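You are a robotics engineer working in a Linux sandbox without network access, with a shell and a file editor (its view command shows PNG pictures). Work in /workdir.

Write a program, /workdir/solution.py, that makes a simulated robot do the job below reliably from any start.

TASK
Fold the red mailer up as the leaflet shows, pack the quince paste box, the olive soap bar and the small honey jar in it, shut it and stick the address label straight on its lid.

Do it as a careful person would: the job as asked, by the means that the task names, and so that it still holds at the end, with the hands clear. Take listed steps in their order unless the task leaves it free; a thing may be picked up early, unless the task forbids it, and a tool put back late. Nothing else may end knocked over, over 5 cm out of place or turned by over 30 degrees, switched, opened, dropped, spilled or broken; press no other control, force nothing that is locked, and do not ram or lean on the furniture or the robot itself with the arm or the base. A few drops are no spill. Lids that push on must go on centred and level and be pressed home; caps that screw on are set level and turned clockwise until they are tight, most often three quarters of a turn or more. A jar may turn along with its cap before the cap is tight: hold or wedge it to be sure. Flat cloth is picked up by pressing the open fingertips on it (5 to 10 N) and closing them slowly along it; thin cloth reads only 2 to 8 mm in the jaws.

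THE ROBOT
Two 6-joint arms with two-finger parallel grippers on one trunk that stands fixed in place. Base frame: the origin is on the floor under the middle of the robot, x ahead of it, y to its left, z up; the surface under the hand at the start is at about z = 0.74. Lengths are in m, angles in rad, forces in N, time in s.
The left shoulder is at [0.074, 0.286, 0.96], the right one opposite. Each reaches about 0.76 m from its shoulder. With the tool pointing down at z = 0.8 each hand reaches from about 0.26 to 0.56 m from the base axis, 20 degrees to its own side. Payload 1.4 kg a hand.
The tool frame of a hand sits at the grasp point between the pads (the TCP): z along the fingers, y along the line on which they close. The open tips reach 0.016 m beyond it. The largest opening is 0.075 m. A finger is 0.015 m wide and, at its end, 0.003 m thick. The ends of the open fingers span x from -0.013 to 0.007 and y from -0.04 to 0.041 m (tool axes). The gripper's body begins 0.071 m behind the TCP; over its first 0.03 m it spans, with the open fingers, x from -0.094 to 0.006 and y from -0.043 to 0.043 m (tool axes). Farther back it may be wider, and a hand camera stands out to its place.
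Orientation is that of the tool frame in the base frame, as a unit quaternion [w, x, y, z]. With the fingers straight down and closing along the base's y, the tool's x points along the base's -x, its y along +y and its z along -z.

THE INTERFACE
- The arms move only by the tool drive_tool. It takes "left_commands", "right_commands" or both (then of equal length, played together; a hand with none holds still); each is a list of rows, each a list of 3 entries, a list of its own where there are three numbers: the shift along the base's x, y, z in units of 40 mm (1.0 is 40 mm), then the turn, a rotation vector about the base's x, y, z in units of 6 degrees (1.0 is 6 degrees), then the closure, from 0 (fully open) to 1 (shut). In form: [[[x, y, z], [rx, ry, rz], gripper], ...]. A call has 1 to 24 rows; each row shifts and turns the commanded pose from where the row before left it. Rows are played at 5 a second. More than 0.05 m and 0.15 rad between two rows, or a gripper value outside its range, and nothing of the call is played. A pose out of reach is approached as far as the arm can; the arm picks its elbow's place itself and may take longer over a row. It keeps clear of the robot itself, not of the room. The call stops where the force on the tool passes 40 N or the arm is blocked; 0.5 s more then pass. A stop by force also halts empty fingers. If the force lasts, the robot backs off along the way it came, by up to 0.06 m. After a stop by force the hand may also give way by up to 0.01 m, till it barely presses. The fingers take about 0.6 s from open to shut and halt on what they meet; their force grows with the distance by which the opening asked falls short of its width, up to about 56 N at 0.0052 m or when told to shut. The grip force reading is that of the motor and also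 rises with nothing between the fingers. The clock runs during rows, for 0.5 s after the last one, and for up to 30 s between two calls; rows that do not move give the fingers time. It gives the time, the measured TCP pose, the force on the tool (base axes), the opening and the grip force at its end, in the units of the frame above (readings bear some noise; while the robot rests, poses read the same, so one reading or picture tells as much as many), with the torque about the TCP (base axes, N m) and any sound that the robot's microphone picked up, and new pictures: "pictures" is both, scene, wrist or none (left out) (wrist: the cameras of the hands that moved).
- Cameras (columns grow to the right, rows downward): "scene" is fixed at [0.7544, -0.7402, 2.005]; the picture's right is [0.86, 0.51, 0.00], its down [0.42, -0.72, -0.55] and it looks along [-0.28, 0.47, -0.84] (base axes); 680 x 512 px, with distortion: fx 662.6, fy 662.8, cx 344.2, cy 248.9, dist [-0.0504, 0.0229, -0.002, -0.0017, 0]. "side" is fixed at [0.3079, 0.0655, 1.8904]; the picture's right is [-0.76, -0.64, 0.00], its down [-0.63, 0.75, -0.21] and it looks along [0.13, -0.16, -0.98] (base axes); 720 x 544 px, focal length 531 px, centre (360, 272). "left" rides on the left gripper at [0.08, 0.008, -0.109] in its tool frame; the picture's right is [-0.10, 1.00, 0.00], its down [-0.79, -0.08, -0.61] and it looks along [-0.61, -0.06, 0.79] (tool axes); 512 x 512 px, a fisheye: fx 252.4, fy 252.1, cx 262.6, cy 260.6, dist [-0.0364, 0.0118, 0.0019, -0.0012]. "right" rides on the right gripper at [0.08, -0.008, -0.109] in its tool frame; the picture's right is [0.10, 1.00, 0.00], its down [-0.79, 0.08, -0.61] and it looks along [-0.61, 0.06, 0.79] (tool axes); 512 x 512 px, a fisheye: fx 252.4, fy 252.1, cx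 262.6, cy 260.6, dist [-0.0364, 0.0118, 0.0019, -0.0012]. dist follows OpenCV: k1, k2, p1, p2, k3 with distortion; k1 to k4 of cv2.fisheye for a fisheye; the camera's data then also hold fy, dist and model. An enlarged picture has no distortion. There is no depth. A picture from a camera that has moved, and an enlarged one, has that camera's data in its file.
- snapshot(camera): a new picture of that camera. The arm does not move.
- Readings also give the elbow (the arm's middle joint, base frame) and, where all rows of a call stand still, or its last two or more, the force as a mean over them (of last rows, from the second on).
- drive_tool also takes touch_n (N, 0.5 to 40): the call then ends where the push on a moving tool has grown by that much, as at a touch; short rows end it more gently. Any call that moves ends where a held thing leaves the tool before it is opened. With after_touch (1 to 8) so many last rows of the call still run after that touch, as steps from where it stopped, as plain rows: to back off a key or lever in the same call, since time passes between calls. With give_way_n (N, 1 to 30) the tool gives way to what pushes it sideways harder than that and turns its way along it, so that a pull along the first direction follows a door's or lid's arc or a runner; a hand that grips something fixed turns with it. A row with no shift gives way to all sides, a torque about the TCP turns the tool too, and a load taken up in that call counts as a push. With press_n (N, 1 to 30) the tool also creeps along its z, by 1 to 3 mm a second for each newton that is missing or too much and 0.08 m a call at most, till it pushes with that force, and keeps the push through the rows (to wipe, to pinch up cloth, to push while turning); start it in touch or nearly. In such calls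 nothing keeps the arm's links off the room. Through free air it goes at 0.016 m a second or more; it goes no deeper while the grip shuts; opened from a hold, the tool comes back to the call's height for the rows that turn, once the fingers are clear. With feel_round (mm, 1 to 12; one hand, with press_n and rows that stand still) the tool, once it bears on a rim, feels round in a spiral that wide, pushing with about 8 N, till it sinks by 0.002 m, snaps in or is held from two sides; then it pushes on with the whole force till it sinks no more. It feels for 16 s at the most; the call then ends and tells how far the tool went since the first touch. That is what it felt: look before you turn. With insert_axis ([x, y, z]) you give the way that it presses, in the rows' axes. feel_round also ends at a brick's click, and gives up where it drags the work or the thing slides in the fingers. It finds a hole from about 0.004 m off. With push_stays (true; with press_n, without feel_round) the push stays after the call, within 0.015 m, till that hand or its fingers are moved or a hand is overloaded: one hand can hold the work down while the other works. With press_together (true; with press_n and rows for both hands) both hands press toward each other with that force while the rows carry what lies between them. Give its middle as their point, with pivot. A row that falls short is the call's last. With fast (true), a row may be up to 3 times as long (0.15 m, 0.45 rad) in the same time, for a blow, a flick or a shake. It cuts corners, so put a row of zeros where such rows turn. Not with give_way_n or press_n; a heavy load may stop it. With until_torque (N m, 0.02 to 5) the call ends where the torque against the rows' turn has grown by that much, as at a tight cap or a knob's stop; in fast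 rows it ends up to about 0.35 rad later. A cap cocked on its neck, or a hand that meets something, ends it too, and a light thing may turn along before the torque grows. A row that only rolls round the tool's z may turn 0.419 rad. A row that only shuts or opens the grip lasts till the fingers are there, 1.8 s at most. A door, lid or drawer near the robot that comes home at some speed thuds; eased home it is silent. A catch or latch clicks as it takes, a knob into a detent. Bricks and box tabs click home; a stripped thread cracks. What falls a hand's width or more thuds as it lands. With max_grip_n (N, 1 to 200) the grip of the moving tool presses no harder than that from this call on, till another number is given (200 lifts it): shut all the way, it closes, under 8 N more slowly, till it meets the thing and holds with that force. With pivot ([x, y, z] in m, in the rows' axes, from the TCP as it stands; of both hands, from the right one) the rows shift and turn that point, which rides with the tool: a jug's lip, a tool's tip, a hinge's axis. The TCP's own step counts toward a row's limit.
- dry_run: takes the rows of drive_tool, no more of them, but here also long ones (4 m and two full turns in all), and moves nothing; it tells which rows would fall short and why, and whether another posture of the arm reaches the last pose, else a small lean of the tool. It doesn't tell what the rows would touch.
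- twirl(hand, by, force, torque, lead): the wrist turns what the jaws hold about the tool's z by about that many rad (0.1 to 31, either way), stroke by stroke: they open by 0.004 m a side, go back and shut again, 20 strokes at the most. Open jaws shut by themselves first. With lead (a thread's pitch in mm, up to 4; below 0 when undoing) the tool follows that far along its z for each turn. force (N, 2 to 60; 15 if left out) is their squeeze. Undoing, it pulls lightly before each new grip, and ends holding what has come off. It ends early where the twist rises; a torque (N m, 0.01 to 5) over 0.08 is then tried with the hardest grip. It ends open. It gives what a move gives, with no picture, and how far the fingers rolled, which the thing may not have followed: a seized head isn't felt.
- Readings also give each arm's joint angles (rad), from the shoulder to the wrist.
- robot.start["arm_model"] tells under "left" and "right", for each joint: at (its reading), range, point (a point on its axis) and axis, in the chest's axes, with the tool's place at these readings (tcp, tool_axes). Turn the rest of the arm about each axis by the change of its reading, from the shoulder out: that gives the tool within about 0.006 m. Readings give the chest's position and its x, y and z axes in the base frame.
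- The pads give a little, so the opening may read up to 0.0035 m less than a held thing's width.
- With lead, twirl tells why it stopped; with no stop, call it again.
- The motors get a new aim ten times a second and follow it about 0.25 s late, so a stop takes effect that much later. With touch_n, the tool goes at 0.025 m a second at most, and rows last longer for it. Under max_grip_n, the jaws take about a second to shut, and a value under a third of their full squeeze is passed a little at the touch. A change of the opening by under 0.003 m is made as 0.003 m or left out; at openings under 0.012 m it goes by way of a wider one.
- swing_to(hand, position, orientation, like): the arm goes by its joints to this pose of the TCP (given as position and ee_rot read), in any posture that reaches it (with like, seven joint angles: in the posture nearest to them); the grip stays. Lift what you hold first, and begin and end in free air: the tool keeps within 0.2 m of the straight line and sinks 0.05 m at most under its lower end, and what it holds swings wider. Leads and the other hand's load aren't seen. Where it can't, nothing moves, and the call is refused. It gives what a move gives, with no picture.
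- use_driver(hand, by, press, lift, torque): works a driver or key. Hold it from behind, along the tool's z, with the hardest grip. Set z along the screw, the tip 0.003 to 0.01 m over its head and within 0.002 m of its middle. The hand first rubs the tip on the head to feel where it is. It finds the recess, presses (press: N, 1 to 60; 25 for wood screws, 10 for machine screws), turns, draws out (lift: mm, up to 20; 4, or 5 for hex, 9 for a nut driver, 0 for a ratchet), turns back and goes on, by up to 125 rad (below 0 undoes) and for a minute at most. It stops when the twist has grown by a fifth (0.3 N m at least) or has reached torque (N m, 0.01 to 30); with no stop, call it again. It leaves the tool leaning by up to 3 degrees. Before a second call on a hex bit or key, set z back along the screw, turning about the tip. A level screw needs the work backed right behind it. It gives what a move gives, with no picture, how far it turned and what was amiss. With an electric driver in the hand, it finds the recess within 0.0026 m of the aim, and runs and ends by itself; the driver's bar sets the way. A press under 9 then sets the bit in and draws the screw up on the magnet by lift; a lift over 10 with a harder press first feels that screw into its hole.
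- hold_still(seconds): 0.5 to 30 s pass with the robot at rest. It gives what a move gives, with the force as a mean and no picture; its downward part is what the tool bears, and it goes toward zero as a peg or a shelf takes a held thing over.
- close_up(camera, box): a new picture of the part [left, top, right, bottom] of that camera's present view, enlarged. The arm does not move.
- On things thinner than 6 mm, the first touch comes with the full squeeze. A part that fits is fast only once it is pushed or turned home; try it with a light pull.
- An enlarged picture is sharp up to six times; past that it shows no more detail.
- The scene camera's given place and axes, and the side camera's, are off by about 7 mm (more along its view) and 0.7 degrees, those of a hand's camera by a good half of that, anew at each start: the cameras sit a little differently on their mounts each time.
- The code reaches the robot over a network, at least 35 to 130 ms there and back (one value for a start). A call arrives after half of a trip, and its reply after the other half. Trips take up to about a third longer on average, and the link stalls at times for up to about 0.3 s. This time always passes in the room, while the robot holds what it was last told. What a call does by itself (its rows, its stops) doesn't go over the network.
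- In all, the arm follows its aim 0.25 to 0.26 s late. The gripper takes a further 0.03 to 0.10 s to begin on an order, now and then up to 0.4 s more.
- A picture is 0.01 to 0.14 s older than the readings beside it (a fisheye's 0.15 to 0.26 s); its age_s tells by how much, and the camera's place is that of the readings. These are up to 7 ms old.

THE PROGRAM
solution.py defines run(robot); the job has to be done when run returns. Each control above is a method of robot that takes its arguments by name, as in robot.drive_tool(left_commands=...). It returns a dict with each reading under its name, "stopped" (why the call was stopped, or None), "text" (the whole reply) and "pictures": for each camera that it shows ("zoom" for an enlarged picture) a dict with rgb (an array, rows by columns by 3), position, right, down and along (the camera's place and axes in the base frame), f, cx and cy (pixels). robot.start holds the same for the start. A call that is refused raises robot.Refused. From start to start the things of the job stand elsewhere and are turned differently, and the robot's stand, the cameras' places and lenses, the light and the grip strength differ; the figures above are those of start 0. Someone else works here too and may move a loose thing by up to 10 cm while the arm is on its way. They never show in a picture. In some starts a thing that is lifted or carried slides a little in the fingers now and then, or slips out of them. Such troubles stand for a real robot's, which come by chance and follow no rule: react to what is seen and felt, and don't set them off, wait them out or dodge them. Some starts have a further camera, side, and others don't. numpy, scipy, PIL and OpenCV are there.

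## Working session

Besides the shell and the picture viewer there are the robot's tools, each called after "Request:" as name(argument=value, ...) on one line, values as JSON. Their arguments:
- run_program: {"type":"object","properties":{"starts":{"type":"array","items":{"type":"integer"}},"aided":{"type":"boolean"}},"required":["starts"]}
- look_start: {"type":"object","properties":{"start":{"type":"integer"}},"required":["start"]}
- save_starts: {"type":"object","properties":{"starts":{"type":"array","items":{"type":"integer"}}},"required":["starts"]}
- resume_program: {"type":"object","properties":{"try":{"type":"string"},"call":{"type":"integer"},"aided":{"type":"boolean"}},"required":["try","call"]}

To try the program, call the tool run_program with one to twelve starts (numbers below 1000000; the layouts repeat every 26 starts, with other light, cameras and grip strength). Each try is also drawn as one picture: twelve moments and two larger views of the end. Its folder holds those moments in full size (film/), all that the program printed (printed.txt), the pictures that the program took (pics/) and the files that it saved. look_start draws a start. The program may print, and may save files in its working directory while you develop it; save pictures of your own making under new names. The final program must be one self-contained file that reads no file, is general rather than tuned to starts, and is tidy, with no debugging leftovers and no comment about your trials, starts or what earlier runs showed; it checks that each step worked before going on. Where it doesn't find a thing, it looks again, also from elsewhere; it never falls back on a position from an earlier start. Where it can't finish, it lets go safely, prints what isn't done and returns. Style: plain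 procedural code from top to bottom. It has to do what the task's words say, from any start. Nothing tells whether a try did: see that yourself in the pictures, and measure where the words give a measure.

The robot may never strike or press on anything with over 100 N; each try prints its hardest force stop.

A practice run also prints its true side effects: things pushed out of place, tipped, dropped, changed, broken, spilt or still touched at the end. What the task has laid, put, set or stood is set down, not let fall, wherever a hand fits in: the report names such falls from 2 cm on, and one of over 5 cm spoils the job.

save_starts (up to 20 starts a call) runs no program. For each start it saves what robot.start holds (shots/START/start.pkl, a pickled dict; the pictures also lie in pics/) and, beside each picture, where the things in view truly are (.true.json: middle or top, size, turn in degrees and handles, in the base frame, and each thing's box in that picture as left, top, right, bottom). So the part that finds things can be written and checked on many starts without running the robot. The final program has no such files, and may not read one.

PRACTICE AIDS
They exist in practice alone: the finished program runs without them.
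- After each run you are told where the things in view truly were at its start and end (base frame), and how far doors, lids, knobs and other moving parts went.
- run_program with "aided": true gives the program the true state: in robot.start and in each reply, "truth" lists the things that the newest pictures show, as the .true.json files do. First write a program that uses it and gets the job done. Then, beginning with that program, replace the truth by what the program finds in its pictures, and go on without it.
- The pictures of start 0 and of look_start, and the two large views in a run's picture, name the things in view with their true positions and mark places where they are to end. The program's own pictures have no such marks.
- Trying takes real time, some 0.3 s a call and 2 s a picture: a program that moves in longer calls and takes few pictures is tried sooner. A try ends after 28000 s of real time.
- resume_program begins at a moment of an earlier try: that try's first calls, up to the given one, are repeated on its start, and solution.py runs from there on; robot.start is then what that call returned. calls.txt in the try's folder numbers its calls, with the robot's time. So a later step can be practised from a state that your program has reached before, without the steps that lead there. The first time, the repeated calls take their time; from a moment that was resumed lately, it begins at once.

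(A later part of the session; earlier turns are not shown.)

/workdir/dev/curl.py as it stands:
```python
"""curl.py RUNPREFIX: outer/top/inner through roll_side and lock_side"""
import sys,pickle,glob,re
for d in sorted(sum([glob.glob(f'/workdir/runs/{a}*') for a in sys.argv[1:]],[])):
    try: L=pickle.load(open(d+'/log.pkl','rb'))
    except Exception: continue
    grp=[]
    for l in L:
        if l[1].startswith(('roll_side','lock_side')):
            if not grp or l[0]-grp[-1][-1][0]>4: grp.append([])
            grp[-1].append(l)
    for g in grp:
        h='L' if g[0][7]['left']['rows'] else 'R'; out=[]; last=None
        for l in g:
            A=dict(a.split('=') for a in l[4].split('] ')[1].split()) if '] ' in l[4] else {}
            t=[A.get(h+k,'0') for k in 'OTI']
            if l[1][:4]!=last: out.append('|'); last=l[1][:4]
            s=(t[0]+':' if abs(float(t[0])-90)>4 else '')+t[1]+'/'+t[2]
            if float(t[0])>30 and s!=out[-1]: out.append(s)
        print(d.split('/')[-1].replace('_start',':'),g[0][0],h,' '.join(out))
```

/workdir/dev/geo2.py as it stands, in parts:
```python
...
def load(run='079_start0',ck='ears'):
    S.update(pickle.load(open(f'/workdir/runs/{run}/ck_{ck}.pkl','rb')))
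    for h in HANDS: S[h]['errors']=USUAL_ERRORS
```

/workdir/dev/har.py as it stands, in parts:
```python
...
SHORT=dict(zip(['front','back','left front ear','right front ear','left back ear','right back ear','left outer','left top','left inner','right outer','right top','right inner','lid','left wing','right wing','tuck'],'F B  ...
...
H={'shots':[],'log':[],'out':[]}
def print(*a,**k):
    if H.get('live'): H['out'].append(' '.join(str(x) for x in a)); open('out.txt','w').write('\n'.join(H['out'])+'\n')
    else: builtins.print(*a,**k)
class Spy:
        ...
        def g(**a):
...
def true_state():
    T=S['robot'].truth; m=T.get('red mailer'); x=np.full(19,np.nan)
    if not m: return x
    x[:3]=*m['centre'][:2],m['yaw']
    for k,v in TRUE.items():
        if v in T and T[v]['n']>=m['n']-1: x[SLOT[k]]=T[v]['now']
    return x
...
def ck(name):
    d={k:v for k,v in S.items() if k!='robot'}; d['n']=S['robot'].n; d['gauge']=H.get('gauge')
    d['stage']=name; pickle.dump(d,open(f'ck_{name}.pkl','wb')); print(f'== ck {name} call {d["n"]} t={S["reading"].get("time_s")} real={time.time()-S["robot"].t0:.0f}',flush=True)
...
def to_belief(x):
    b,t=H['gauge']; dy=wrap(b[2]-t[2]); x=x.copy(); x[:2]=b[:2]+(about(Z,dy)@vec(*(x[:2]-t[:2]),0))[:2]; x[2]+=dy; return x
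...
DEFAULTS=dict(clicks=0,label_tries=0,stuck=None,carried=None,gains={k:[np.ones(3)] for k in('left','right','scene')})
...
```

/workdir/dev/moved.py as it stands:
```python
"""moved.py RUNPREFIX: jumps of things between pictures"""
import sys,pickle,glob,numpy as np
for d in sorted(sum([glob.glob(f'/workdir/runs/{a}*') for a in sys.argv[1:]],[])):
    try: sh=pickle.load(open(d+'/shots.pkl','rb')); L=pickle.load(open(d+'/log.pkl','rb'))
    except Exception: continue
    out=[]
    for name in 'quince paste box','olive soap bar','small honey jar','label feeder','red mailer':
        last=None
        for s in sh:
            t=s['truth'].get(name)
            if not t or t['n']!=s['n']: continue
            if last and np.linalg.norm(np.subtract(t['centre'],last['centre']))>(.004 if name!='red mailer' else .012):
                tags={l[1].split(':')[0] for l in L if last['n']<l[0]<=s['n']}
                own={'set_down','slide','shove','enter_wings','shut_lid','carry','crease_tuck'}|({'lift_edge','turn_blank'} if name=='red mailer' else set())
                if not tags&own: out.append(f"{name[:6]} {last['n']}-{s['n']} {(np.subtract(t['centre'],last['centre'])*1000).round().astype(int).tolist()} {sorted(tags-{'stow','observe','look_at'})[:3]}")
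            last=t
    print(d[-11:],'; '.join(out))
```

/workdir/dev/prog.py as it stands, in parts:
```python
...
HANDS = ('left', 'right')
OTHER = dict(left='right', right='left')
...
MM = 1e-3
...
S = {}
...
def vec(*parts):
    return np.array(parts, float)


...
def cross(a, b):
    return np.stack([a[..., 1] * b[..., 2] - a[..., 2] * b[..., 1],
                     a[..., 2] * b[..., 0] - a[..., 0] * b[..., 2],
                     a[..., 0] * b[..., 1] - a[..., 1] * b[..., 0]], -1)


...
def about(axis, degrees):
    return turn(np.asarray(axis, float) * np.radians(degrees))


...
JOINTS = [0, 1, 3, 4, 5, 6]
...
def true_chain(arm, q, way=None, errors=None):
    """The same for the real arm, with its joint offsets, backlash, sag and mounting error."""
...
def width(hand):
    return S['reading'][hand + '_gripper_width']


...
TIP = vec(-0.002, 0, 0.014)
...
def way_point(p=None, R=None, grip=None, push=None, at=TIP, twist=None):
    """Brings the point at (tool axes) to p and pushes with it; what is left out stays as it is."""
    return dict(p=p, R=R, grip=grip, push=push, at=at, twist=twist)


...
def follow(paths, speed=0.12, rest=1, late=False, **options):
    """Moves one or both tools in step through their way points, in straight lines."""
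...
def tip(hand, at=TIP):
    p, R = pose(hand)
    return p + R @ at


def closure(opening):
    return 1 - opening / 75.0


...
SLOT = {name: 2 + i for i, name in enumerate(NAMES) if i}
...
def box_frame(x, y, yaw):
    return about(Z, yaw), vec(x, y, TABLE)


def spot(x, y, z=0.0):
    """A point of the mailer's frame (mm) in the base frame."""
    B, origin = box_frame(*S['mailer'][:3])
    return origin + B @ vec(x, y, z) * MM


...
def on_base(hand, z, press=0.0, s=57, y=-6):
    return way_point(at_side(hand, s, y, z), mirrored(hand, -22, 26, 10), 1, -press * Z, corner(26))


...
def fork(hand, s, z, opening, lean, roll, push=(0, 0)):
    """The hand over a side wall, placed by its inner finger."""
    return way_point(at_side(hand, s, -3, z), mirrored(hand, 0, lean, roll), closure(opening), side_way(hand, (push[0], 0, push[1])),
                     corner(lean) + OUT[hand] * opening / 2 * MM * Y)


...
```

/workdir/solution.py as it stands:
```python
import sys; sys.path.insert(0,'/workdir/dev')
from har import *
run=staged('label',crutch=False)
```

```bash
cd /workdir; python3 dev/curl.py 091 | cut -c1-200 | head -40; python3 dev/moved.py 091 | head -20; grep -n -i 'fold_side\|lock_side\|roll_side\|click' runs/091_start0/out.txt | cut -c1-200;  grep -n -i 'fold_side\|lock_side\|roll_side\|click' runs/091_start11/out.txt | cut -c1-200
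```

```text
091:0 384 L | 67:7/26 69:5/23 5/22 20/37 41/38 66/38 86/35 99/43 99/60 | 98/59 70/110 69/109 69/111 70/110 69/109 70/109 69/109
091:0 429 L | 0/109 69/109 70/109 68/80 76/89 | 73/85 71/109 76/103 77/103 77/102 89/91 88/91
091:0 479 R | 66:7/28 68:5/24 5/23 16/38 42/40 66/40 85/39 99/44 99/61 | 98/60 71/110 69/109 74/107 74/106 77/102 78/101 92/88 91/88
091:11 528 L | 68:7/27 71:5/23 4/22 18/38 43/40 65/41 85/39 99/40 99/60 | 98/59 71/109 69/109 70/111 70/110 69/109 70/109 69/109
091:11 577 L | 0/109 0/0 69/109 68/82 76/88 | 72/85 70/110 69/109 70/110 71/109 69/109 70/109 69/109
091:11 626 L | 0/109 69/109 74:54/63 78:46/76 56/73 68/80 74/91 | 72/86 77/103 78/102 78/103 78/102 86/94
091:11 675 R | 66:6/26 67:5/24 5/24 14/36 38/40 64/41 80/39 99/37 99/61 | 98/61 71/109 80/100 80/99 88/92
091:12 467 L | 67:6/26 69:5/23 4/22 15/37 41/39 66/40 86/37 99/43 99/60 | 98/59 78/103 80/99 81/100 81/99 92/87
091:12 517 R | 69:7/20 71:5/18 5/18 20/30 53/29 80/29 98/27 100/43 99/43 99/61 | 98/61 74/106 80/99 81/99 81/98 94/86 93/86
091:13 503 L | 69:6/22 69:5/20 6/20 26/30 51/30 70/31 98/27 100/40 99/60 | 98/59 72/108 80/99 80/100 80/99 92/88
091:13 552 R | 67:8/28 68:5/24 5/23 14/37 42/39 80/39 90/35 99/41 99/57 | 98/60 72/109 80/99 81/100 81/99 81/98 87/92
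091:16 466 L | 68:7/24 70:5/21 5/21 23/34 47/36 69/36 90/32 99/40 99/60 | 98/59 71/109 79/100 80/101 80/100 80/99 94/86 93/86
091:16 500 R | 66:6/25 67:5/24 4/22 14/36 46/40 73/40 86/36 99/41 99/60 | 98/61 77/104 80/99 81/100 81/98 87/92
091:17 457 L | 66:7/27 68:5/24 5/23 14/36 43/38 67/39 87/37 99/42 99/60 | 98/60 73/108 79/100 80/101 80/100 88/91
091:17 505 R | 67:7/24 70:5/21 5/21 16/34 45/35 71/36 91/33 100/43 99/60 | 98/60 74/106 80/99 81/100 80/99 93/88 92/88
091:18 413 L | 70:6/20 70:5/18 5/18 21/30 52/30 75/29 98/25 100/42 99/60 | 98/61 74/106 79/100 80/100 80/99 88/91
091:18 450 R | 67:7/27 68:5/24 4/23 16/37 44/39 68/38 83/36 99/37 99/59 | 98/61 74/106 80/100 80/101 80/100 91/88
091:19 384 L | 67:7/22 69:5/19 5/19 19/32 51/32 72/32 91/28 100/39 99/60 | 98/60 71/109 80/99 81/100 80/99 94/86 93/86
091:19 423 R | 65:7/28 66:5/24 4/22 15/36 44/38 64/38 84/36 99/39 100/59 99/59 | 98/61 72/108 79/100 80/101 80/100 80/99
091:2 484 L | 67:7/27 70:5/23 4/22 15/37 43/40 68/40 85/39 99/41 99/45 98/63 | 98/60 71/109 79/100 80/101 80/100 80/99 88/91 89/91
091:2 538 R | 68:7/22 70:4/18 4/18 20/32 50/32 75/29 93/29 99/43 99/60 | 98/61 71/109 69/109 69/111 72/108 77/103 77/102 90/91 89/91
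091:4 349 L | 68:6/24 69:5/22 4/21 16/35 46/37 68/37 88/33 99/41 99/60 | 98/60 72/108 80/100 80/99 95/86 94/86
091:4 385 R | 65:7/28 66:5/24 5/23 14/36 41/39 70/40 85/37 99/42 99/60 | 98/61 71/109 80/99 80/100 80/99 88/92
091:9 442 L | 67:7/27 69:5/24 5/23 14/36 42/40 67/41 84/39 99/41 99/60 | 98/60 73/108 80/99 80/100 80/99 89/90
091:9 479 R | 66:7/28 68:5/24 5/23 14/36 33/40 62/42 79/42 99/40 99/60 | 98/61 77/104 80/99 81/100 81/98 95/86 94/85
/091_start0 
091_start11 quince 809-819 [-3, -4, 0] ['crease_wing', 'pinch']; quince 819-827 [2, -8, 0] ['let_go_of_rim']; olive  809-819 [-1, -5, 0] ['crease_wing', 'pinch']; olive  819-827 [0, -7, 0] ['let_go_of_rim']; small  819-827 [0, -9, 0] ['let_go_of_rim']
091_start12 quince 647-657 [-5, 1, 0] ['crease_wing', 'pinch']; quince 657-665 [4, -5, 0] ['let_go_of_rim']; olive  657-665 [1, -4, 0] ['let_go_of_rim']; small  657-665 [1, -7, 0] ['let_go_of_rim']
091_start13 quince 698-706 [13, 16, 0] ['let_go_of_rim']; olive  698-706 [9, 8, 0] ['let_go_of_rim']; small  698-706 [8, 1, 0] ['let_go_of_rim']
091_start16 
091_start17 quince 647-652 [1, -4, 0] ['let_go_of_rim']; olive  658-668 [-3, 3, 0] ['crease_wing', 'pinch']; small  647-652 [-2, -5, 0] ['let_go_of_rim']; small  658-668 [-4, 2, 0] ['crease_wing', 'pinch']
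091_start18 
091_start19 quince 556-566 [-6, -1, 0] ['crease_wing', 'pinch']; quince 566-571 [4, -9, 0] ['let_go_of_rim']; olive  566-571 [0, -7, 0] ['let_go_of_rim']; small  566-571 [-2, -10, 0] ['let_go_of_rim']
/091_start2 quince 697-708 [8, -5, -1] ['let_go_of_rim']; olive  697-708 [1, -6, 0] ['let_go_of_rim']; small  697-708 [0, -9, 0] ['let_go_of_rim']
/091_start4 quince 531-536 [4, -8, 0] ['let_go_of_rim']; olive  531-536 [1, -7, 0] ['let_go_of_rim']; small  531-536 [0, -10, 0] ['let_go_of_rim']
/091_start9 quince 647-655 [5, -9, 0] ['let_go_of_rim']; olive  637-647 [-1, -4, 0] ['crease_wing', 'pinch']; olive  647-655 [2, -7, 0] ['let_go_of_rim']; small  647-655 [1, -10, 0] ['let_go_of_rim']
32:368 fold_side/carry n580 0.92 e(-0 1 0.6)  [466 37 -91] F=89 lb=86
33:376 fold_side/hold_base n259 0.92 e(-1 -0 0.8) lid-4 [466 37 -91] 
34:410 fold_side n520 0.87 e(-0 -0 0.3) lf+5 lb-5 LT+23 LI-21 [465 36 -90] lf=90 lb=90 LO=90 LT=69 LI=109
35:421 fold_side/carry n543 0.87 e(1 -0 0.3) lf+5 LT+22 LI-21 [463 37 -91] 
36:427 fold_side/hold_base n226 0.85 e(2 0 0.6) LI-21 [463 37 -91] B=90
37:  ~~ call 448 lock_side:1620 heard: click, click
38:455 fold_side n531 0.88 e(-0 -0 0.4) lf+5 lb-6 LT+4 [464 35 -91] LT=88 LI=91
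40:477 fold_side/hold_base n256 0.93 e(2 1 0.2) LT+4 [463 110 -90] 
41:  !! call 490 roll_side:1602 row 2 (right hand): the held thing left the tool; the commanded  
42:  ~~ call 501 lock_side:1620 heard: click, click
43:508 fold_side n516 0.81 e(1 1 -0.0) rf-6 LO+4 LT+4 [461 112 -90] RO=90 RT=91
45:512 fold_side/carry n587 0.95 e(1 0 0.1)  [474 40 -90] F=89 lb=86
46:520 fold_side/hold_base n268 0.95 e(1 -1 0.4) lid-4 [474 40 -90] 
47:554 fold_side n541 0.88 e(1 0 -0.6) lf+5 LT+23 LI-21 [473 38 -89] lf=90 LO=90 LT=69 LI=109
48:568 fold_side/carry n541 0.88 e(1 1 -0.2) lf+5 LT+22 LI-21 [474 38 -90] 
49:575 fold_side/hold_base n223 0.86 e(2 -0 -0.0) LI-21 [474 38 -90] B=90
50:603 fold_side n529 0.87 e(2 -0 -0.2) lf+5 LT+23 LI-21 [474 36 -90] 
51:615 fold_side/carry n525 0.88 e(1 0 -0.2) lf+5 LT+22 LI-21 [473 41 -90] 
52:624 fold_side/hold_base n220 0.85 e(3 -1 -0.1) LI-21 [473 41 -90] 
53:  ~~ call 645 lock_side:1620 heard: click, click
54:652 fold_side n539 0.88 e(2 -0 0.0) lf+4 LT+6 LI-6 [473 37 -90] LT=86 LI=94
56:673 fold_side/hold_base n233 0.90 e(0 1 -0.7) LT+6 LI-6 lid-4 [474 65 -89] lb=90
57:  !! call 686 roll_side:1602 row 3 (right hand): the held thing left the tool; the commanded  
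58:  ~~ call 693 lock_side:1620 heard: click, click
59:704 fold_side n524 0.83 e(1 0 -0.2) rf-6 LT+6 LI-6 RT+4 [474 67 -90] RT=88
```

```bash
cd /workdir; cat dev/lg.py; python3 dev/lg.py 091_start0 376 410 2>&1 | cut -c1-200
```

```text
"""lg.py run first last [keys]: tips in the true box frame and true angles, call by call"""
import sys,pickle,re; sys.path.insert(0,'/workdir/dev')
from har import *
run=sys.argv[1]; C=pickle.load(open(f'/workdir/runs/{run}/ck_z.pkl','rb')); S.update(C); H['gauge']=C['gauge']; keys=sys.argv[4].split(',') if len(sys.argv)>4 else None; old={}; oq={}
for l in pickle.load(open(f'/workdir/runs/{run}/log.pkl','rb')):
    if int(sys.argv[2])<=l[0]<=int(sys.argv[3]):
        m=re.match(r'\[(.*)\] ?(.*)',l[4]); x=vec(*map(float,m[1].split()))*[MM,MM,1]; B,o=box_frame(*to_belief(x)); s=''
        for h,q in zip(HANDS,l[5:7]):
            p,R=true_chain(S[h],np.array(q)[JOINTS])[:2]; t=B.T@(p+R@TIP-o)*1000
            if t[2]<170 and np.abs(t-oq.get(h,1e3)).max()>1.5:
                oq[h]=t; s+=f' {h[0]}({t[0]:.0f} {t[1]:.0f} {t[2]:.0f})'
                if l[3]: e=B.T@l[3][h][0]*1000; s+=f'e({e[0]:.0f} {e[1]:.0f} {e[2]:.0f})w{l[3][h][1]*1000:.0f}'
        A=dict(a.split('=') for a in m[2].split()); A['box']=m[1]
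        print(l[0],l[1].split(':')[0][:10]+s,' '.join(f'{k}={v}' for k,v in A.items() if v!='nan' and old.get(k)!=v and (not keys or k in keys))); old.update({k:v for k,v in A.items() if v!='nan'})
377 stow r(59 -4 5)e(1 -5 -2)w0 F=89 B=78 lf=94 rf=90 rb=91 RI=16 lid=-7 box=466 37 -91
378 seat_back_ l(-91 5 96)e(1 -3 -3)w44 lb=86
379 seat_back_ l(-95 25 39)e(-0 -3 0)w44 
380 seat_back_ l(-96 28 39)e(-2 -0 -0)w3 lb=88
381 seat_back_ l(-92 18 29)e(1 -4 1)w4 B=90 lb=91
382 seat_back_ l(-96 11 16)e(-2 -10 -12)w45 lb=86 LI=17
383 seat_back_ l(-90 16 107)e(3 8 6)w45 lw=-1
384 roll_side l(-255 1 48)e(-4 -0 -3)w0 
385 roll_side l(-240 -1 12)e(2 -2 -1)w0 
386 roll_side l(-219 2 4)e(0 0 -2)w0 
387 roll_side l(-123 1 95)e(5 -0 3)w0 lb=88 LO=67 LT=7 LI=26
388 roll_side l(-143 1 71)e(2 -0 -1)w52 LO=69 LT=5 LI=23
389 roll_side l(-105 -5 73)e(8 -6 -2)w48 lb=90 LO=90 LI=22
390 roll_side l(-92 -4 66)e(6 -10 -5)w45 LT=20 LI=37
391 roll_side l(-88 -2 59)e(4 -12 -8)w46 LT=41 LI=38
392 roll_side l(-84 2 53)e(2 -11 -11)w44 LT=66
393 roll_side l(-81 2 47)e(4 -11 -10)w39 LT=86 LI=35
394 roll_side l(-83 1 41)e(5 -11 -5)w28 lf=93 LT=99 LI=43
395 roll_side l(-86 4 37)e(10 -10 2)w20 LI=60
396 lock_side l(-83 4 4)e(1 2 -2)w34 r(59 -1 7)e(-0 -2 -3)w0 lf=90 LO=89 LT=98 LI=59
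397 lock_side l(-93 6 8)e(1 3 -0)w8 rb=90 LO=90 LT=70 LI=110 box=466 35 -90
398 lock_side l(-94 5 27)e(1 1 1)w16 r(58 -3 7)e(1 -3 -2)w0 LT=69 LI=109
399 lock_side rf=89 LI=111
400 lock_side l(-94 1 24)e(0 -4 -2)w9 LT=70 LI=110 box=465 36 -90
401 lock_side l(-95 3 27)e(-1 -2 0)w26 LT=69 LI=109
402 lock_side l(-91 9 81)e(1 1 -2)w0 
403 lock_side l(-92 2 66)e(-0 -5 -3)w0 LT=70
404 lock_side l(-90 12 117)e(2 5 3)w0 LT=69
405 lock_side l(-207 -18 131)e(-6 6 1)w0 
406 let_go_of_ l(-203 -22 131)e(-3 2 0)w0 r(171 -20 135)e(-0 -1 0)w0 
407 stow tk=14
408 observe 
```

```bash
cd /workdir; python3 dev/curl.py 090 | cut -c1-200
```

```text
090:1 366 L | 67:7/27 70:5/23 4/23 15/37 43/39 65/39 84/38 99/42 99/60 | 98/62 71/109 78/101 78/102 79/101 79/100 94/86 93/86
090:1 402 R | 64:8/30 67:5/24 5/23 12/35 34/39 65/40 84/38 99/42 99/60 | 98/62 70/110
090:1 439 R | 0/109 69/109 68/82 76/88 | 78/89 76/104 76/103 77/103 80/100 80/99 86/94
090:10 479 L | 67:7/24 69:5/22 4/21 17/35 47/36 72/35 90/32 99/40 99/58 | 98/61 72/108 79/100 79/101 80/101 79/100 80/100 92/88 91/88
090:10 514 R | 67:7/25 67:5/21 4/20 17/34 44/34 66/35 87/33 100/40 99/60 | 98/62 73/107 80/100 81/99 90/89
090:11 527 L | 68:7/27 71:5/23 4/23 17/38 42/40 64/41 90/36 99/43 99/60 | 98/62
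090:11 582 L | |
090:14 349 L | 64:6/25 68:5/24 5/23 14/36 41/39 70/39 90/36 99/44 99/61 | 98/63 72/108 79/100 80/100 80/99 93/88 92/87
090:14 405 R | 68:7/22 69:5/19 5/19 19/32 51/30 74/31 94/29 99/40 99/60 | 98/63 71/109 80/100 80/99 94/86 93/86
090:15 419 L | 67:7/27 70:5/23 4/22 19/38 42/40 68/41 86/40 99/42 99/61 | 98/62 72/108 79/100 79/101 80/101 80/100 80/99 90/89
090:15 472 R | 67:7/26 68:5/23 5/22 14/35 48/37 74/37 92/30 99/39 99/60 | 98/62 71/109 80/100 80/99 95/86 94/86
090:3 409 L | 66:6/25 69:5/22 4/22 15/37 41/39 68/39 87/38 99/44 99/61 | 98/61 73/107 78/101 79/102 79/101 79/100 93/88 92/87
090:3 445 R | 68:7/26 69:5/22 5/22 15/37 40/42 69/40 85/37 99/42 99/60 | 98/62 74/106 80/99 81/100 81/98 90/90
090:5 399 L | 68:6/24 70:5/21 5/21 22/33 57/30 67/33 91/32 99/41 99/60 | 98/60 70/110 69/109 70/110 71/109 69/109 70/109 69/109
090:5 457 L | 52:52/101 52:52/0 52:52/64 68:52/64 82:52/64 77:52/64 78:55/65 58/71 69/79 76/89 | 76/86 71/109 76/103 77/103 77/102 94/86 93/86
090:5 494 R | 68:7/21 70:5/19 5/19 18/31 50/31 76/30 96/27 100/41 99/60 | 98/63 78/103 80/99 81/100 81/98 91/88
090:6 405 L | 67:7/26 69:5/23 4/22 15/36 46/37 65/38 83/37 99/39 99/60 | 98/61 75/105 79/100 80/100 80/99 90/89
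090:6 441 R | 64:8/29 68:5/24 5/23 14/36 38/40 62/40 82/39 99/40 99/60 | 98/63 76/104 80/99 81/100 81/98 90/90
090:7 425 L | 69:6/24 71:5/21 6/22 26/34 51/35 74/35 95/32 99/44 99/60 | 98/60 72/108 80/100 81/100 81/98 92/88 92/87
090:7 468 R | 65:7/28 68:5/24 4/22 15/37 44/40 67/38 85/38 99/41 99/60 | 98/61 75/105 80/99 81/100 81/98 94/86
090:8 454 L | 68:6/26 71:5/23 4/22 16/37 40/39 70/39 91/36 99/43 99/60 | 98/62 72/108 79/100 80/100 80/99 95/86 94/86
090:8 493 R | 65:6/25 68:5/23 5/22 14/35 43/37 71/37 85/35 99/39 99/61 | 98/62 71/109 78/101 79/101 80/100 80/99 89/91
```

```bash
cd /workdir; cat > dev/locks.py <<'EOF'
import sys,pickle,re,glob; sys.path.insert(0,'/workdir/dev')
from har import *
for pre in sys.argv[1:]:
  for d in sorted(glob.glob(f'/workdir/runs/{pre}*')):
    C=pickle.load(open(d+'/ck_z.pkl','rb')); S.update(C); H['gauge']=C['gauge']; A={}; seq=[]
    for l in pickle.load(open(d+'/log.pkl','rb'))+[(0,'x',0,0,'[0 0 0] ',0,0,0)]:
        m=re.match(r'\[(.*)\] ?(.*)',l[4])
        if not m: continue
        A.update({k:v for k,v in (a.split('=') for a in m[2].split()) if v!='nan'})
        if l[1].startswith('lock_side'):
            x=vec(*map(float,m[1].split()))*[MM,MM,1]; B,o=box_frame(*to_belief(x)); T={}
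            for h,q in zip(HANDS,l[5:7]):
                p,R=true_chain(S[h],np.array(q)[JOINTS])[:2]; T[h]=B.T@(p+R@TIP-o)*1000
            seq.append((l[0],dict(A),T,l[3]))
        elif seq:
            h='left' if seq[0][2]['left'][0]<-75 else 'right'; c=h[0].upper(); a=seq[min(1,len(seq)-1)][1]
            print(d[-11:].replace('_start',':'),seq[0][0],c,*(f'{k}={a.get(k)}' for k in('F','B',h[0]+'f',h[0]+'b',c+'O')),'|',*(f"{s[1].get(c+'T')}/{s[1].get(c+'I')}" for s in seq[:8]),'|',*(f"({s[2][h][0]:.0f} {s[2][h][1]:.0f} {s[2][h][2]:.0f} w{s[3][h][1]*1000:.1f})" for s in (seq[1:2]+seq[3:5])))
            seq=[]
EOF
python3 dev/locks.py 090 091 | cut -c1-200
```

```text
/090:1 378 L F=89 B=89 lf=90 lb=90 LO=90 | 98/62 71/109 78/101 78/102 79/101 79/100 79/100 94/86 | (-92 -5 8 w8.4) (-92 1 26 w8.4) (-94 -3 23 w9.3)
/090:1 414 R F=89 B=89 rf=90 rb=90 RO=90 | 98/62 70/110 | (89 -7 9 w9.9)
/090:1 451 R F=89 B=89 rf=90 rb=90 RO=90 | 78/89 76/104 76/103 77/103 80/100 80/99 80/99 86/94 | (89 -4 9 w8.4) (91 1 29 w8.4) (93 -2 27 w9.3)
090:10 491 L F=90 B=87 lf=90 lb=90 LO=90 | 98/61 72/108 79/100 79/101 80/101 79/100 80/100 92/88 | (-92 -5 8 w8.5) (-92 1 25 w8.5) (-93 -2 22 w9.2)
090:10 529 R F=90 B=88 rf=90 rb=90 RO=90 | 98/62 73/107 80/100 80/100 80/100 81/99 81/99 90/89 | (94 -4 9 w8.5) (94 2 29 w8.5) (95 -0 26 w9.2)
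090:11 542 L F=89 B=90 lf=90 lb=90 LO=89 | 98/62 |
090:11 594 L F=89 B=89 lf=89 lb=89 LO=12 | 62/33 62/33 62/33 62/33 62/33 62/33 62/33 62/33 | (-94 0 9 w2.3) (-93 7 29 w2.3) (-96 2 24 w3.0)
090:14 364 L F=90 B=87 lf=90 lb=90 LO=90 | 98/63 72/108 79/100 80/100 80/100 80/99 80/99 93/88 | (-91 -3 9 w8.4) (-92 3 27 w8.4) (-92 -1 25 w9.2)
090:14 420 R F=90 B=88 rf=90 rb=90 RO=90 | 98/63 71/109 80/100 80/100 80/100 80/99 80/99 94/86 | (94 -3 9 w8.4) (94 2 30 w8.4) (95 -3 25 w9.2)
090:15 434 L F=89 B=90 lf=90 lb=90 LO=90 | 98/62 72/108 79/100 79/101 80/101 80/100 80/99 90/89 | (-93 -5 9 w8.4) (-94 2 27 w8.4) (-96 1 25 w9.1)
090:15 484 R F=90 B=90 rf=90 rb=90 RO=90 | 98/62 71/109 80/100 80/100 80/100 80/99 80/99 95/86 | (92 -0 10 w8.4) (93 2 25 w8.4) (93 -1 21 w9.1)
/090:3 421 L F=88 B=88 lf=90 lb=90 LO=90 | 98/61 73/107 78/101 79/102 79/101 79/100 79/100 93/88 | (-94 -6 8 w8.4) (-95 -0 26 w8.4) (-94 -4 22 w9.2)
/090:3 460 R F=88 B=88 rf=90 rb=90 RO=90 | 98/62 74/106 80/99 81/100 81/100 81/98 81/98 90/90 | (93 -4 8 w8.7) (93 1 27 w8.7) (93 -4 22 w9.2)
/090:5 411 L F=87 B=90 lf=90 lb=90 LO=90 | 98/60 70/110 69/109 70/110 71/109 69/109 69/109 70/109 | (-93 -4 8 w8.4) (-94 0 24 w8.4) (-95 -2 21 w9.0)
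/090:5 469 L F=90 B=87 lf=90 lb=90 LO=90 | 76/86 71/109 76/103 77/103 77/103 77/102 77/102 94/86 | (-93 -3 8 w8.6) (-93 2 28 w8.6) (-94 -3 24 w9.2)
/090:5 506 R F=90 B=88 rf=90 rb=90 RO=90 | 98/63 78/103 80/99 81/100 81/100 81/98 81/98 91/88 | (93 -4 8 w8.4) (93 -1 30 w8.6) (94 -3 27 w9.2)
/090:6 417 L F=89 B=88 lf=90 lb=90 LO=90 | 98/61 75/105 79/100 80/100 80/100 80/99 80/99 90/89 | (-93 -6 7 w8.6) (-93 1 27 w8.6) (-92 -3 23 w9.3)
/090:6 456 R F=89 B=88 rf=90 rb=90 RO=90 | 98/63 76/104 80/99 81/100 81/100 81/98 81/98 90/90 | (91 -4 8 w8.3) (92 0 28 w8.6) (94 -3 27 w9.3)
/090:7 443 L F=90 B=90 lf=90 lb=90 LO=90 | 98/60 72/108 80/100 81/100 81/100 81/98 81/98 92/88 | (-93 -5 10 w8.4) (-94 1 27 w8.4) (-94 -3 24 w9.4)
/090:7 483 R F=90 B=90 rf=90 rb=90 RO=90 | 98/61 75/105 80/99 81/100 81/100 81/98 81/98 94/86 | (93 -5 10 w8.4) (93 -1 28 w8.6) (95 -3 25 w9.4)
/090:8 469 L F=90 B=88 lf=90 lb=90 LO=90 | 98/62 72/108 79/100 80/100 80/100 80/99 80/99 95/86 | (-93 -5 10 w8.4) (-94 2 26 w8.7) (-94 -1 22 w9.3)
/090:8 505 R F=90 B=89 rf=90 rb=90 RO=90 | 98/62 71/109 78/101 79/101 80/100 80/99 80/99 89/91 | (91 -2 10 w8.4) (92 1 26 w8.7) (92 -3 20 w9.3)
/091:0 396 L F=89 B=90 lf=90 lb=90 LO=90 | 98/59 70/110 69/109 69/111 70/110 69/109 69/109 70/109 | (-93 6 8 w8.4) (-94 5 27 w8.4) (-94 1 24 w9.2)
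/091:0 441 L F=90 B=89 lf=90 lb=90 LO=90 | 73/85 71/109 76/103 77/103 77/103 77/102 77/102 89/91 | (-93 5 8 w8.4) (-93 5 28 w8.6) (-94 1 25 w9.2)
/091:0 494 R F=90 B=89 rf=90 rb=90 RO=90 | 98/60 71/110 69/109 74/107 74/106 77/102 78/101 92/88 | (94 8 8 w8.4) (93 8 30 w8.4) (94 4 27 w9.2)
091:11 540 L F=89 B=90 lf=90 lb=90 LO=90 | 98/59 71/109 69/109 70/111 70/110 69/109 69/109 70/109 | (-94 8 9 w8.5) (-94 8 28 w8.5) (-95 5 25 w9.2)
091:11 589 L F=90 B=90 lf=90 lb=90 LO=90 | 72/85 70/110 69/109 70/110 71/109 69/109 69/109 70/109 | (-93 4 9 w8.5) (-93 7 28 w8.5) (-95 3 24 w9.2)
091:11 638 L F=89 B=90 lf=90 lb=90 LO=90 | 72/86 77/103 78/102 78/103 78/102 78/102 78/102 86/94 | (-94 6 9 w8.5) (-93 7 29 w8.7) (-95 3 26 w9.2)
091:11 690 R F=89 B=90 rf=90 rb=90 RO=90 | 98/61 71/109 80/100 80/100 80/100 80/99 80/99 88/92 | (91 4 8 w8.5) (92 5 28 w8.5) (91 -1 23 w9.2)
091:12 479 L F=90 B=88 lf=90 lb=90 LO=90 | 98/59 78/103 80/99 81/100 81/100 81/99 81/99 92/87 | (-93 8 8 w8.6) (-93 6 25 w8.6) (-95 2 21 w9.3)
091:12 532 R F=90 B=88 rf=90 rb=90 RO=90 | 98/61 74/106 80/99 81/99 81/99 81/98 81/98 94/86 | (92 7 10 w8.6) (94 7 28 w8.6) (94 4 22 w9.4)
091:13 518 L F=90 B=87 lf=90 lb=90 LO=90 | 98/59 72/108 80/99 80/100 80/100 80/99 80/99 92/88 | (-93 7 8 w8.5) (-93 7 28 w8.8) (-95 3 24 w9.2)
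091:13 567 R F=90 B=88 rf=90 rb=90 RO=90 | 98/60 72/109 80/99 81/100 81/99 81/98 81/98 87/92 | (93 6 9 w8.5) (93 5 28 w8.5) (95 1 23 w9.2)
091:16 478 L F=90 B=89 lf=90 lb=90 LO=90 | 98/59 71/109 79/100 80/101 80/100 80/99 80/99 94/86 | (-94 7 9 w8.4) (-94 7 29 w8.6) (-94 3 25 w9.4)
091:16 515 R F=90 B=89 rf=90 rb=90 RO=90 | 98/61 77/104 80/99 81/100 81/100 81/98 81/98 87/92 | (91 5 10 w8.6) (91 7 27 w8.6) (93 3 24 w9.4)
091:17 469 L F=90 B=88 lf=90 lb=90 LO=90 | 98/60 73/108 79/100 80/101 80/101 80/100 80/100 88/91 | (-92 5 7 w8.4) (-92 6 27 w8.7) (-93 1 23 w9.1)
091:17 517 R F=90 B=88 rf=90 rb=90 RO=90 | 98/60 74/106 80/99 81/100 81/100 80/99 80/99 93/88 | (92 6 9 w8.4) (93 5 29 w8.7) (94 2 26 w9.1)
091:18 425 L F=90 B=88 lf=90 lb=90 LO=90 | 98/61 74/106 79/100 80/100 80/100 80/99 80/99 88/91 | (-93 3 8 w8.4) (-93 3 29 w8.6) (-95 -0 26 w9.2)
091:18 462 R F=90 B=88 rf=90 rb=90 RO=90 | 98/61 74/106 80/100 80/101 80/100 80/100 80/100 91/88 | (93 6 9 w8.4) (92 5 28 w8.6) (92 1 23 w9.2)
091:19 399 L F=89 B=88 lf=90 lb=90 LO=90 | 98/60 71/109 80/99 81/100 81/100 80/99 80/99 94/86 | (-93 3 8 w8.4) (-94 3 25 w8.6) (-93 -2 20 w9.2)
091:19 438 R F=89 B=88 rf=90 rb=90 RO=90 | 98/61 72/108 79/100 80/101 80/100 80/99 80/99 80/99 | (91 6 8 w8.4) (91 6 29 w8.6) (92 5 25 w9.2)
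/091:2 499 L F=89 B=90 lf=90 lb=90 LO=90 | 98/60 71/109 79/100 80/101 80/100 80/99 80/99 88/91 | (-92 6 10 w8.4) (-93 5 27 w8.6) (-94 2 22 w9.2)
/091:2 556 R F=90 B=90 rf=90 rb=90 RO=90 | 98/61 71/109 69/109 69/111 72/108 77/103 77/102 90/91 | (94 3 9 w8.4) (93 4 30 w8.4) (96 0 25 w9.2)
/091:4 361 L F=90 B=88 lf=90 lb=90 LO=90 | 98/60 72/108 80/100 80/100 80/100 80/99 80/99 95/86 | (-92 8 9 w8.5) (-92 5 25 w8.5) (-93 1 22 w9.2)
/091:4 400 R F=90 B=88 rf=90 rb=90 RO=90 | 98/61 71/109 80/99 80/100 80/100 80/99 80/99 88/92 | (94 6 9 w8.5) (93 6 29 w8.5) (96 3 26 w9.2)
/091:9 457 L F=90 B=89 lf=90 lb=90 LO=90 | 98/60 73/108 80/99 80/100 80/100 80/99 80/99 89/90 | (-92 4 8 w8.5) (-93 5 28 w8.6) (-93 1 25 w9.4)
/091:9 494 R F=90 B=89 rf=90 rb=90 RO=90 | 98/61 77/104 80/99 81/100 81/100 81/98 81/98 95/86 | (93 5 7 w8.6) (93 6 30 w8.6) (94 2 25 w9.4)
```

```bash
cd /workdir; cat dev/rect.py | head -30
```

```text
import json,cv2,numpy as np
j=json.load(open('runs/002_start0/pics/009_zoom.json')); im=cv2.imread('runs/002_start0/pics/009_zoom.png')
a=np.radians(23.6); c=np.array([0.453,-0.154])
xs=np.arange(-250,250,0.5)/1000; ys=np.arange(320,-140,-0.5)/1000
X,Y=np.meshgrid(xs,ys); P=np.stack([c[0]+np.cos(a)*X-np.sin(a)*Y,c[1]+np.sin(a)*X+np.cos(a)*Y,0*X+0.743],-1)-j['position']
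z=P@j['along']; u=P@j['right']/z*j['f']+j['cx']; v=P@j['down']/z*j['f']+j['cy']
cv2.imwrite('pics/rect.png',cv2.remap(im,u.astype('f4'),v.astype('f4'),cv2.INTER_CUBIC))
```

```bash
cd /workdir; python3 dev/lg.py 091_start11 517 547 F,B,lf,lb,LO,LT,LI 2>&1 | cut -c1-160; python3 - <<'EOF'
import pickle
for r in '091_start11','091_start0','090_start5','091_start2':
    print(r,[(s['n'],s['truth']['back wall']['now'],s['truth'].get('front wall',{}).get('now'),s['truth'].get('left wall top',{}).get('now')) for s in pickle.load(open(f'/workdir/runs/{r}/shots.pkl','rb')) if s['camera']=='left' and s['truth'].get('left front ear',{}).get('now',0)>80 and s['truth'].get('right wall top',{}).get('now',0)<80][-7:])
EOF
```

```text
517 hold_base r(56 -1 53)e(-0 0 -2)w0 F=89 B=79 lf=93
518 hold_base r(56 -5 2)e(-1 -6 -4)w0 
519 observe 
521 stow 
522 seat_back_ l(-94 2 95)e(-2 -9 -4)w44 lb=86
523 seat_back_ l(-93 27 38)e(1 -3 -1)w44 
524 seat_back_ l(-95 29 38)e(-2 -2 -1)w4 lb=88
525 seat_back_ l(-93 18 27)e(-0 -6 -1)w4 B=92 lb=91
526 seat_back_ l(-93 18 20)e(-1 -5 -8)w46 lb=86 LI=16
527 seat_back_ l(-89 18 106)e(2 8 5)w46 
528 roll_side l(-253 4 50)e(-2 -0 -1)w0 
529 roll_side l(-239 1 13)e(2 -3 -0)w0 
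530 roll_side l(-219 4 6)e(-0 -1 0)w0 
531 roll_side l(-123 4 96)e(5 -0 4)w0 lb=88 LO=68 LT=7 LI=27
532 roll_side l(-142 1 71)e(3 -3 -1)w52 B=90 LO=71 LT=5 LI=23
533 roll_side l(-106 -3 73)e(7 -9 -1)w49 lb=90 LO=90 LT=4 LI=22
534 roll_side l(-93 1 68)e(4 -10 -3)w46 LT=18 LI=38
535 roll_side l(-88 5 59)e(3 -8 -6)w45 LT=43 LI=40
536 roll_side l(-84 6 53)e(1 -7 -8)w43 LT=65 LI=41
537 roll_side l(-81 5 47)e(2 -7 -7)w38 LT=85 LI=39
538 roll_side l(-82 5 42)e(5 -6 -2)w30 LT=99 LI=40
539 roll_side l(-86 7 37)e(9 -5 4)w21 lf=92 LI=60
540 lock_side l(-83 5 6)e(-0 1 -1)w33 r(57 -1 7)e(-1 -3 -3)w0 lf=90 LO=89 LT=98 LI=59
541 lock_side l(-94 8 9)e(-0 2 1)w8 r(56 -3 6)e(-0 -4 -3)w0 LO=90 LT=71 LI=109
542 lock_side l(-94 9 28)e(1 2 2)w16 LT=69
543 lock_side LT=70 LI=111
544 lock_side l(-95 5 25)e(-1 -3 -1)w9 LI=110
545 lock_side l(-95 7 27)e(-0 -1 1)w26 LT=69 LI=109
546 lock_side l(-92 13 83)e(1 3 1)w0 
547 lock_side l(-94 4 68)e(-2 -6 -2)w0 LT=70
091_start11 [(567, 90.2, 89.7, 69.5), (575, 90.2, 89.7, 69.5), (602, 90.2, 89.7, 69.4), (614, 90.1, 89.6, 69.5), (624, 90.1, 89.6, 69.5), (651, 90.0, 89.1, 85.6), (665, 90.0, 89.4, 85.6)]
091_start0 [(367, 78.2, 88.8, -0.1), (376, 78.2, 88.8, -0.1), (409, 89.5, 88.8, 69.4), (420, 89.5, 89.6, 69.5), (427, 89.5, 89.6, 69.5), (454, 89.4, 89.6, 88.0), (470, 89.4, 90.2, 87.9)]
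090_start5 [(364, 80.1, 83.4, -1.3), (381, 81.6, 87.4, -1.3), (391, 81.6, 87.4, -1.3), (424, 90.2, 86.9, 69.4), (440, 90.1, 90.0, 69.5), (449, 90.1, 90.0, 69.5), (482, 88.1, 89.7, 93.0)]
091_start2 [(450, 77.6, 83.9, -0.2), (467, 78.9, 89.0, -0.2), (476, 78.9, 89.0, -0.2), (512, 90.2, 89.0, 88.6), (527, 90.1, 90.3, 88.5)]
```

```bash
cd /workdir; cat >> dev/har.py <<'EOF'
def at_call(run,n,f,**more):
    """resumes run after call n (the last call of a move) and runs f"""
    def go(robot):
        H.update(shots=[],log=[],out=[],live=True,crutch=False); D=f'/workdir/runs/{run}/'
        d=max((d for d in (pickle.load(open(g,'rb')) for g in glob.glob(D+'ck_*.pkl')) if d['n']<=n),key=lambda d:d['n'])
        S.clear(); S.update(DEFAULTS); S.update(d); H['gauge']=d['gauge']; S['robot']=Spy(robot,n); S['reading']={**S['reading'],**robot.start}
        for l in pickle.load(open(D+'log.pkl','rb')):
            if d['n']<l[0]<=n:
                for h in HANDS:
                    a=l[7][h]; S[h].update({k:a[k] for k in('aim','sent','way','trim','push','errors')})
                    if a['rows']: S[h]['grip']=a['rows'][-1][2]
        for h in HANDS: S[h]['goal']=true_chain(S[h],S[h]['aim'])[:2]; S[h]['twist']=cross(S[h]['goal'][1]@TIP,S[h]['push'])
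        later=[s for s in pickle.load(open(D+'shots.pkl','rb')) if s['n']>n]
        if later: S['mailer']=later[0]['belief'].copy()
        S.update(more)
        try: f()
        except Exception as e: print('>'.join(f'{g.name}:{g.lineno}' for g in traceback.extract_tb(e.__traceback__)[1:]),repr(e)); builtins.print(repr(e))
        finally: pickle.dump(H['shots'],open('shots.pkl','wb')); pickle.dump(H['log'],open('log.pkl','wb')); ck('z')
    return go
def fine(*keys): x=true_state(); return ' '.join(f'{v}={x[SLOT[k]]:.1f}' for k,v in SHORT.items() if v in keys)
EOF
cat > solution.py <<'EOF'
import sys,builtins; sys.path.insert(0,'/workdir/dev')
from har import *
def f():
    hand='left'; hold=lambda:[on_base(OTHER[hand], 5, 9)]
    def do(tag,path,speed=0.05,**o):
        follow({hand:path,OTHER[hand]:hold()},speed=speed,**o); t=(tip(hand)-spot(0,0))@about(Z,S['mailer'][2])*1000
        builtins.print(tag,fine('LO','LT','LI','lb','lf'),f'w{width(hand)*1000:.1f}',t.round())
    do('foot',[fork(hand, 68, z, 34, 28, 4, (0, -press)) for z, press in ((36, 0), (17, 0), (10, 0), (5, 0), (5, 3), (5, 8))],rest=2)
    do('near',[fork(hand, 70, 5, 32, 28, 4), fork(hand, 87, 5, 15, 28, 0)],rest=4)
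    do('g3',[fork(hand, 90, 5, 0, 28, 0)|dict(p=None)],rest=4,max_grip_n=3)
    do('g7',[way_point(grip=1)],rest=4,max_grip_n=7)
    do('g15',[way_point(grip=1)],rest=4,max_grip_n=15)
    do('g56',[way_point(grip=1)],rest=4,max_grip_n=200)
    do('g15',[way_point(grip=1)],rest=4,max_grip_n=15)
    do('g5',[way_point(grip=1)],rest=4,max_grip_n=5)
    do('g2',[way_point(grip=1)],rest=4,max_grip_n=2)
    do('g1',[way_point(grip=1)],rest=4,max_grip_n=1)
    do('open',[way_point(grip=closure(16))],rest=4,max_grip_n=200)
run=at_call('091_start11',539,f,holder='right')
EOF
```

```text
(no output)
```

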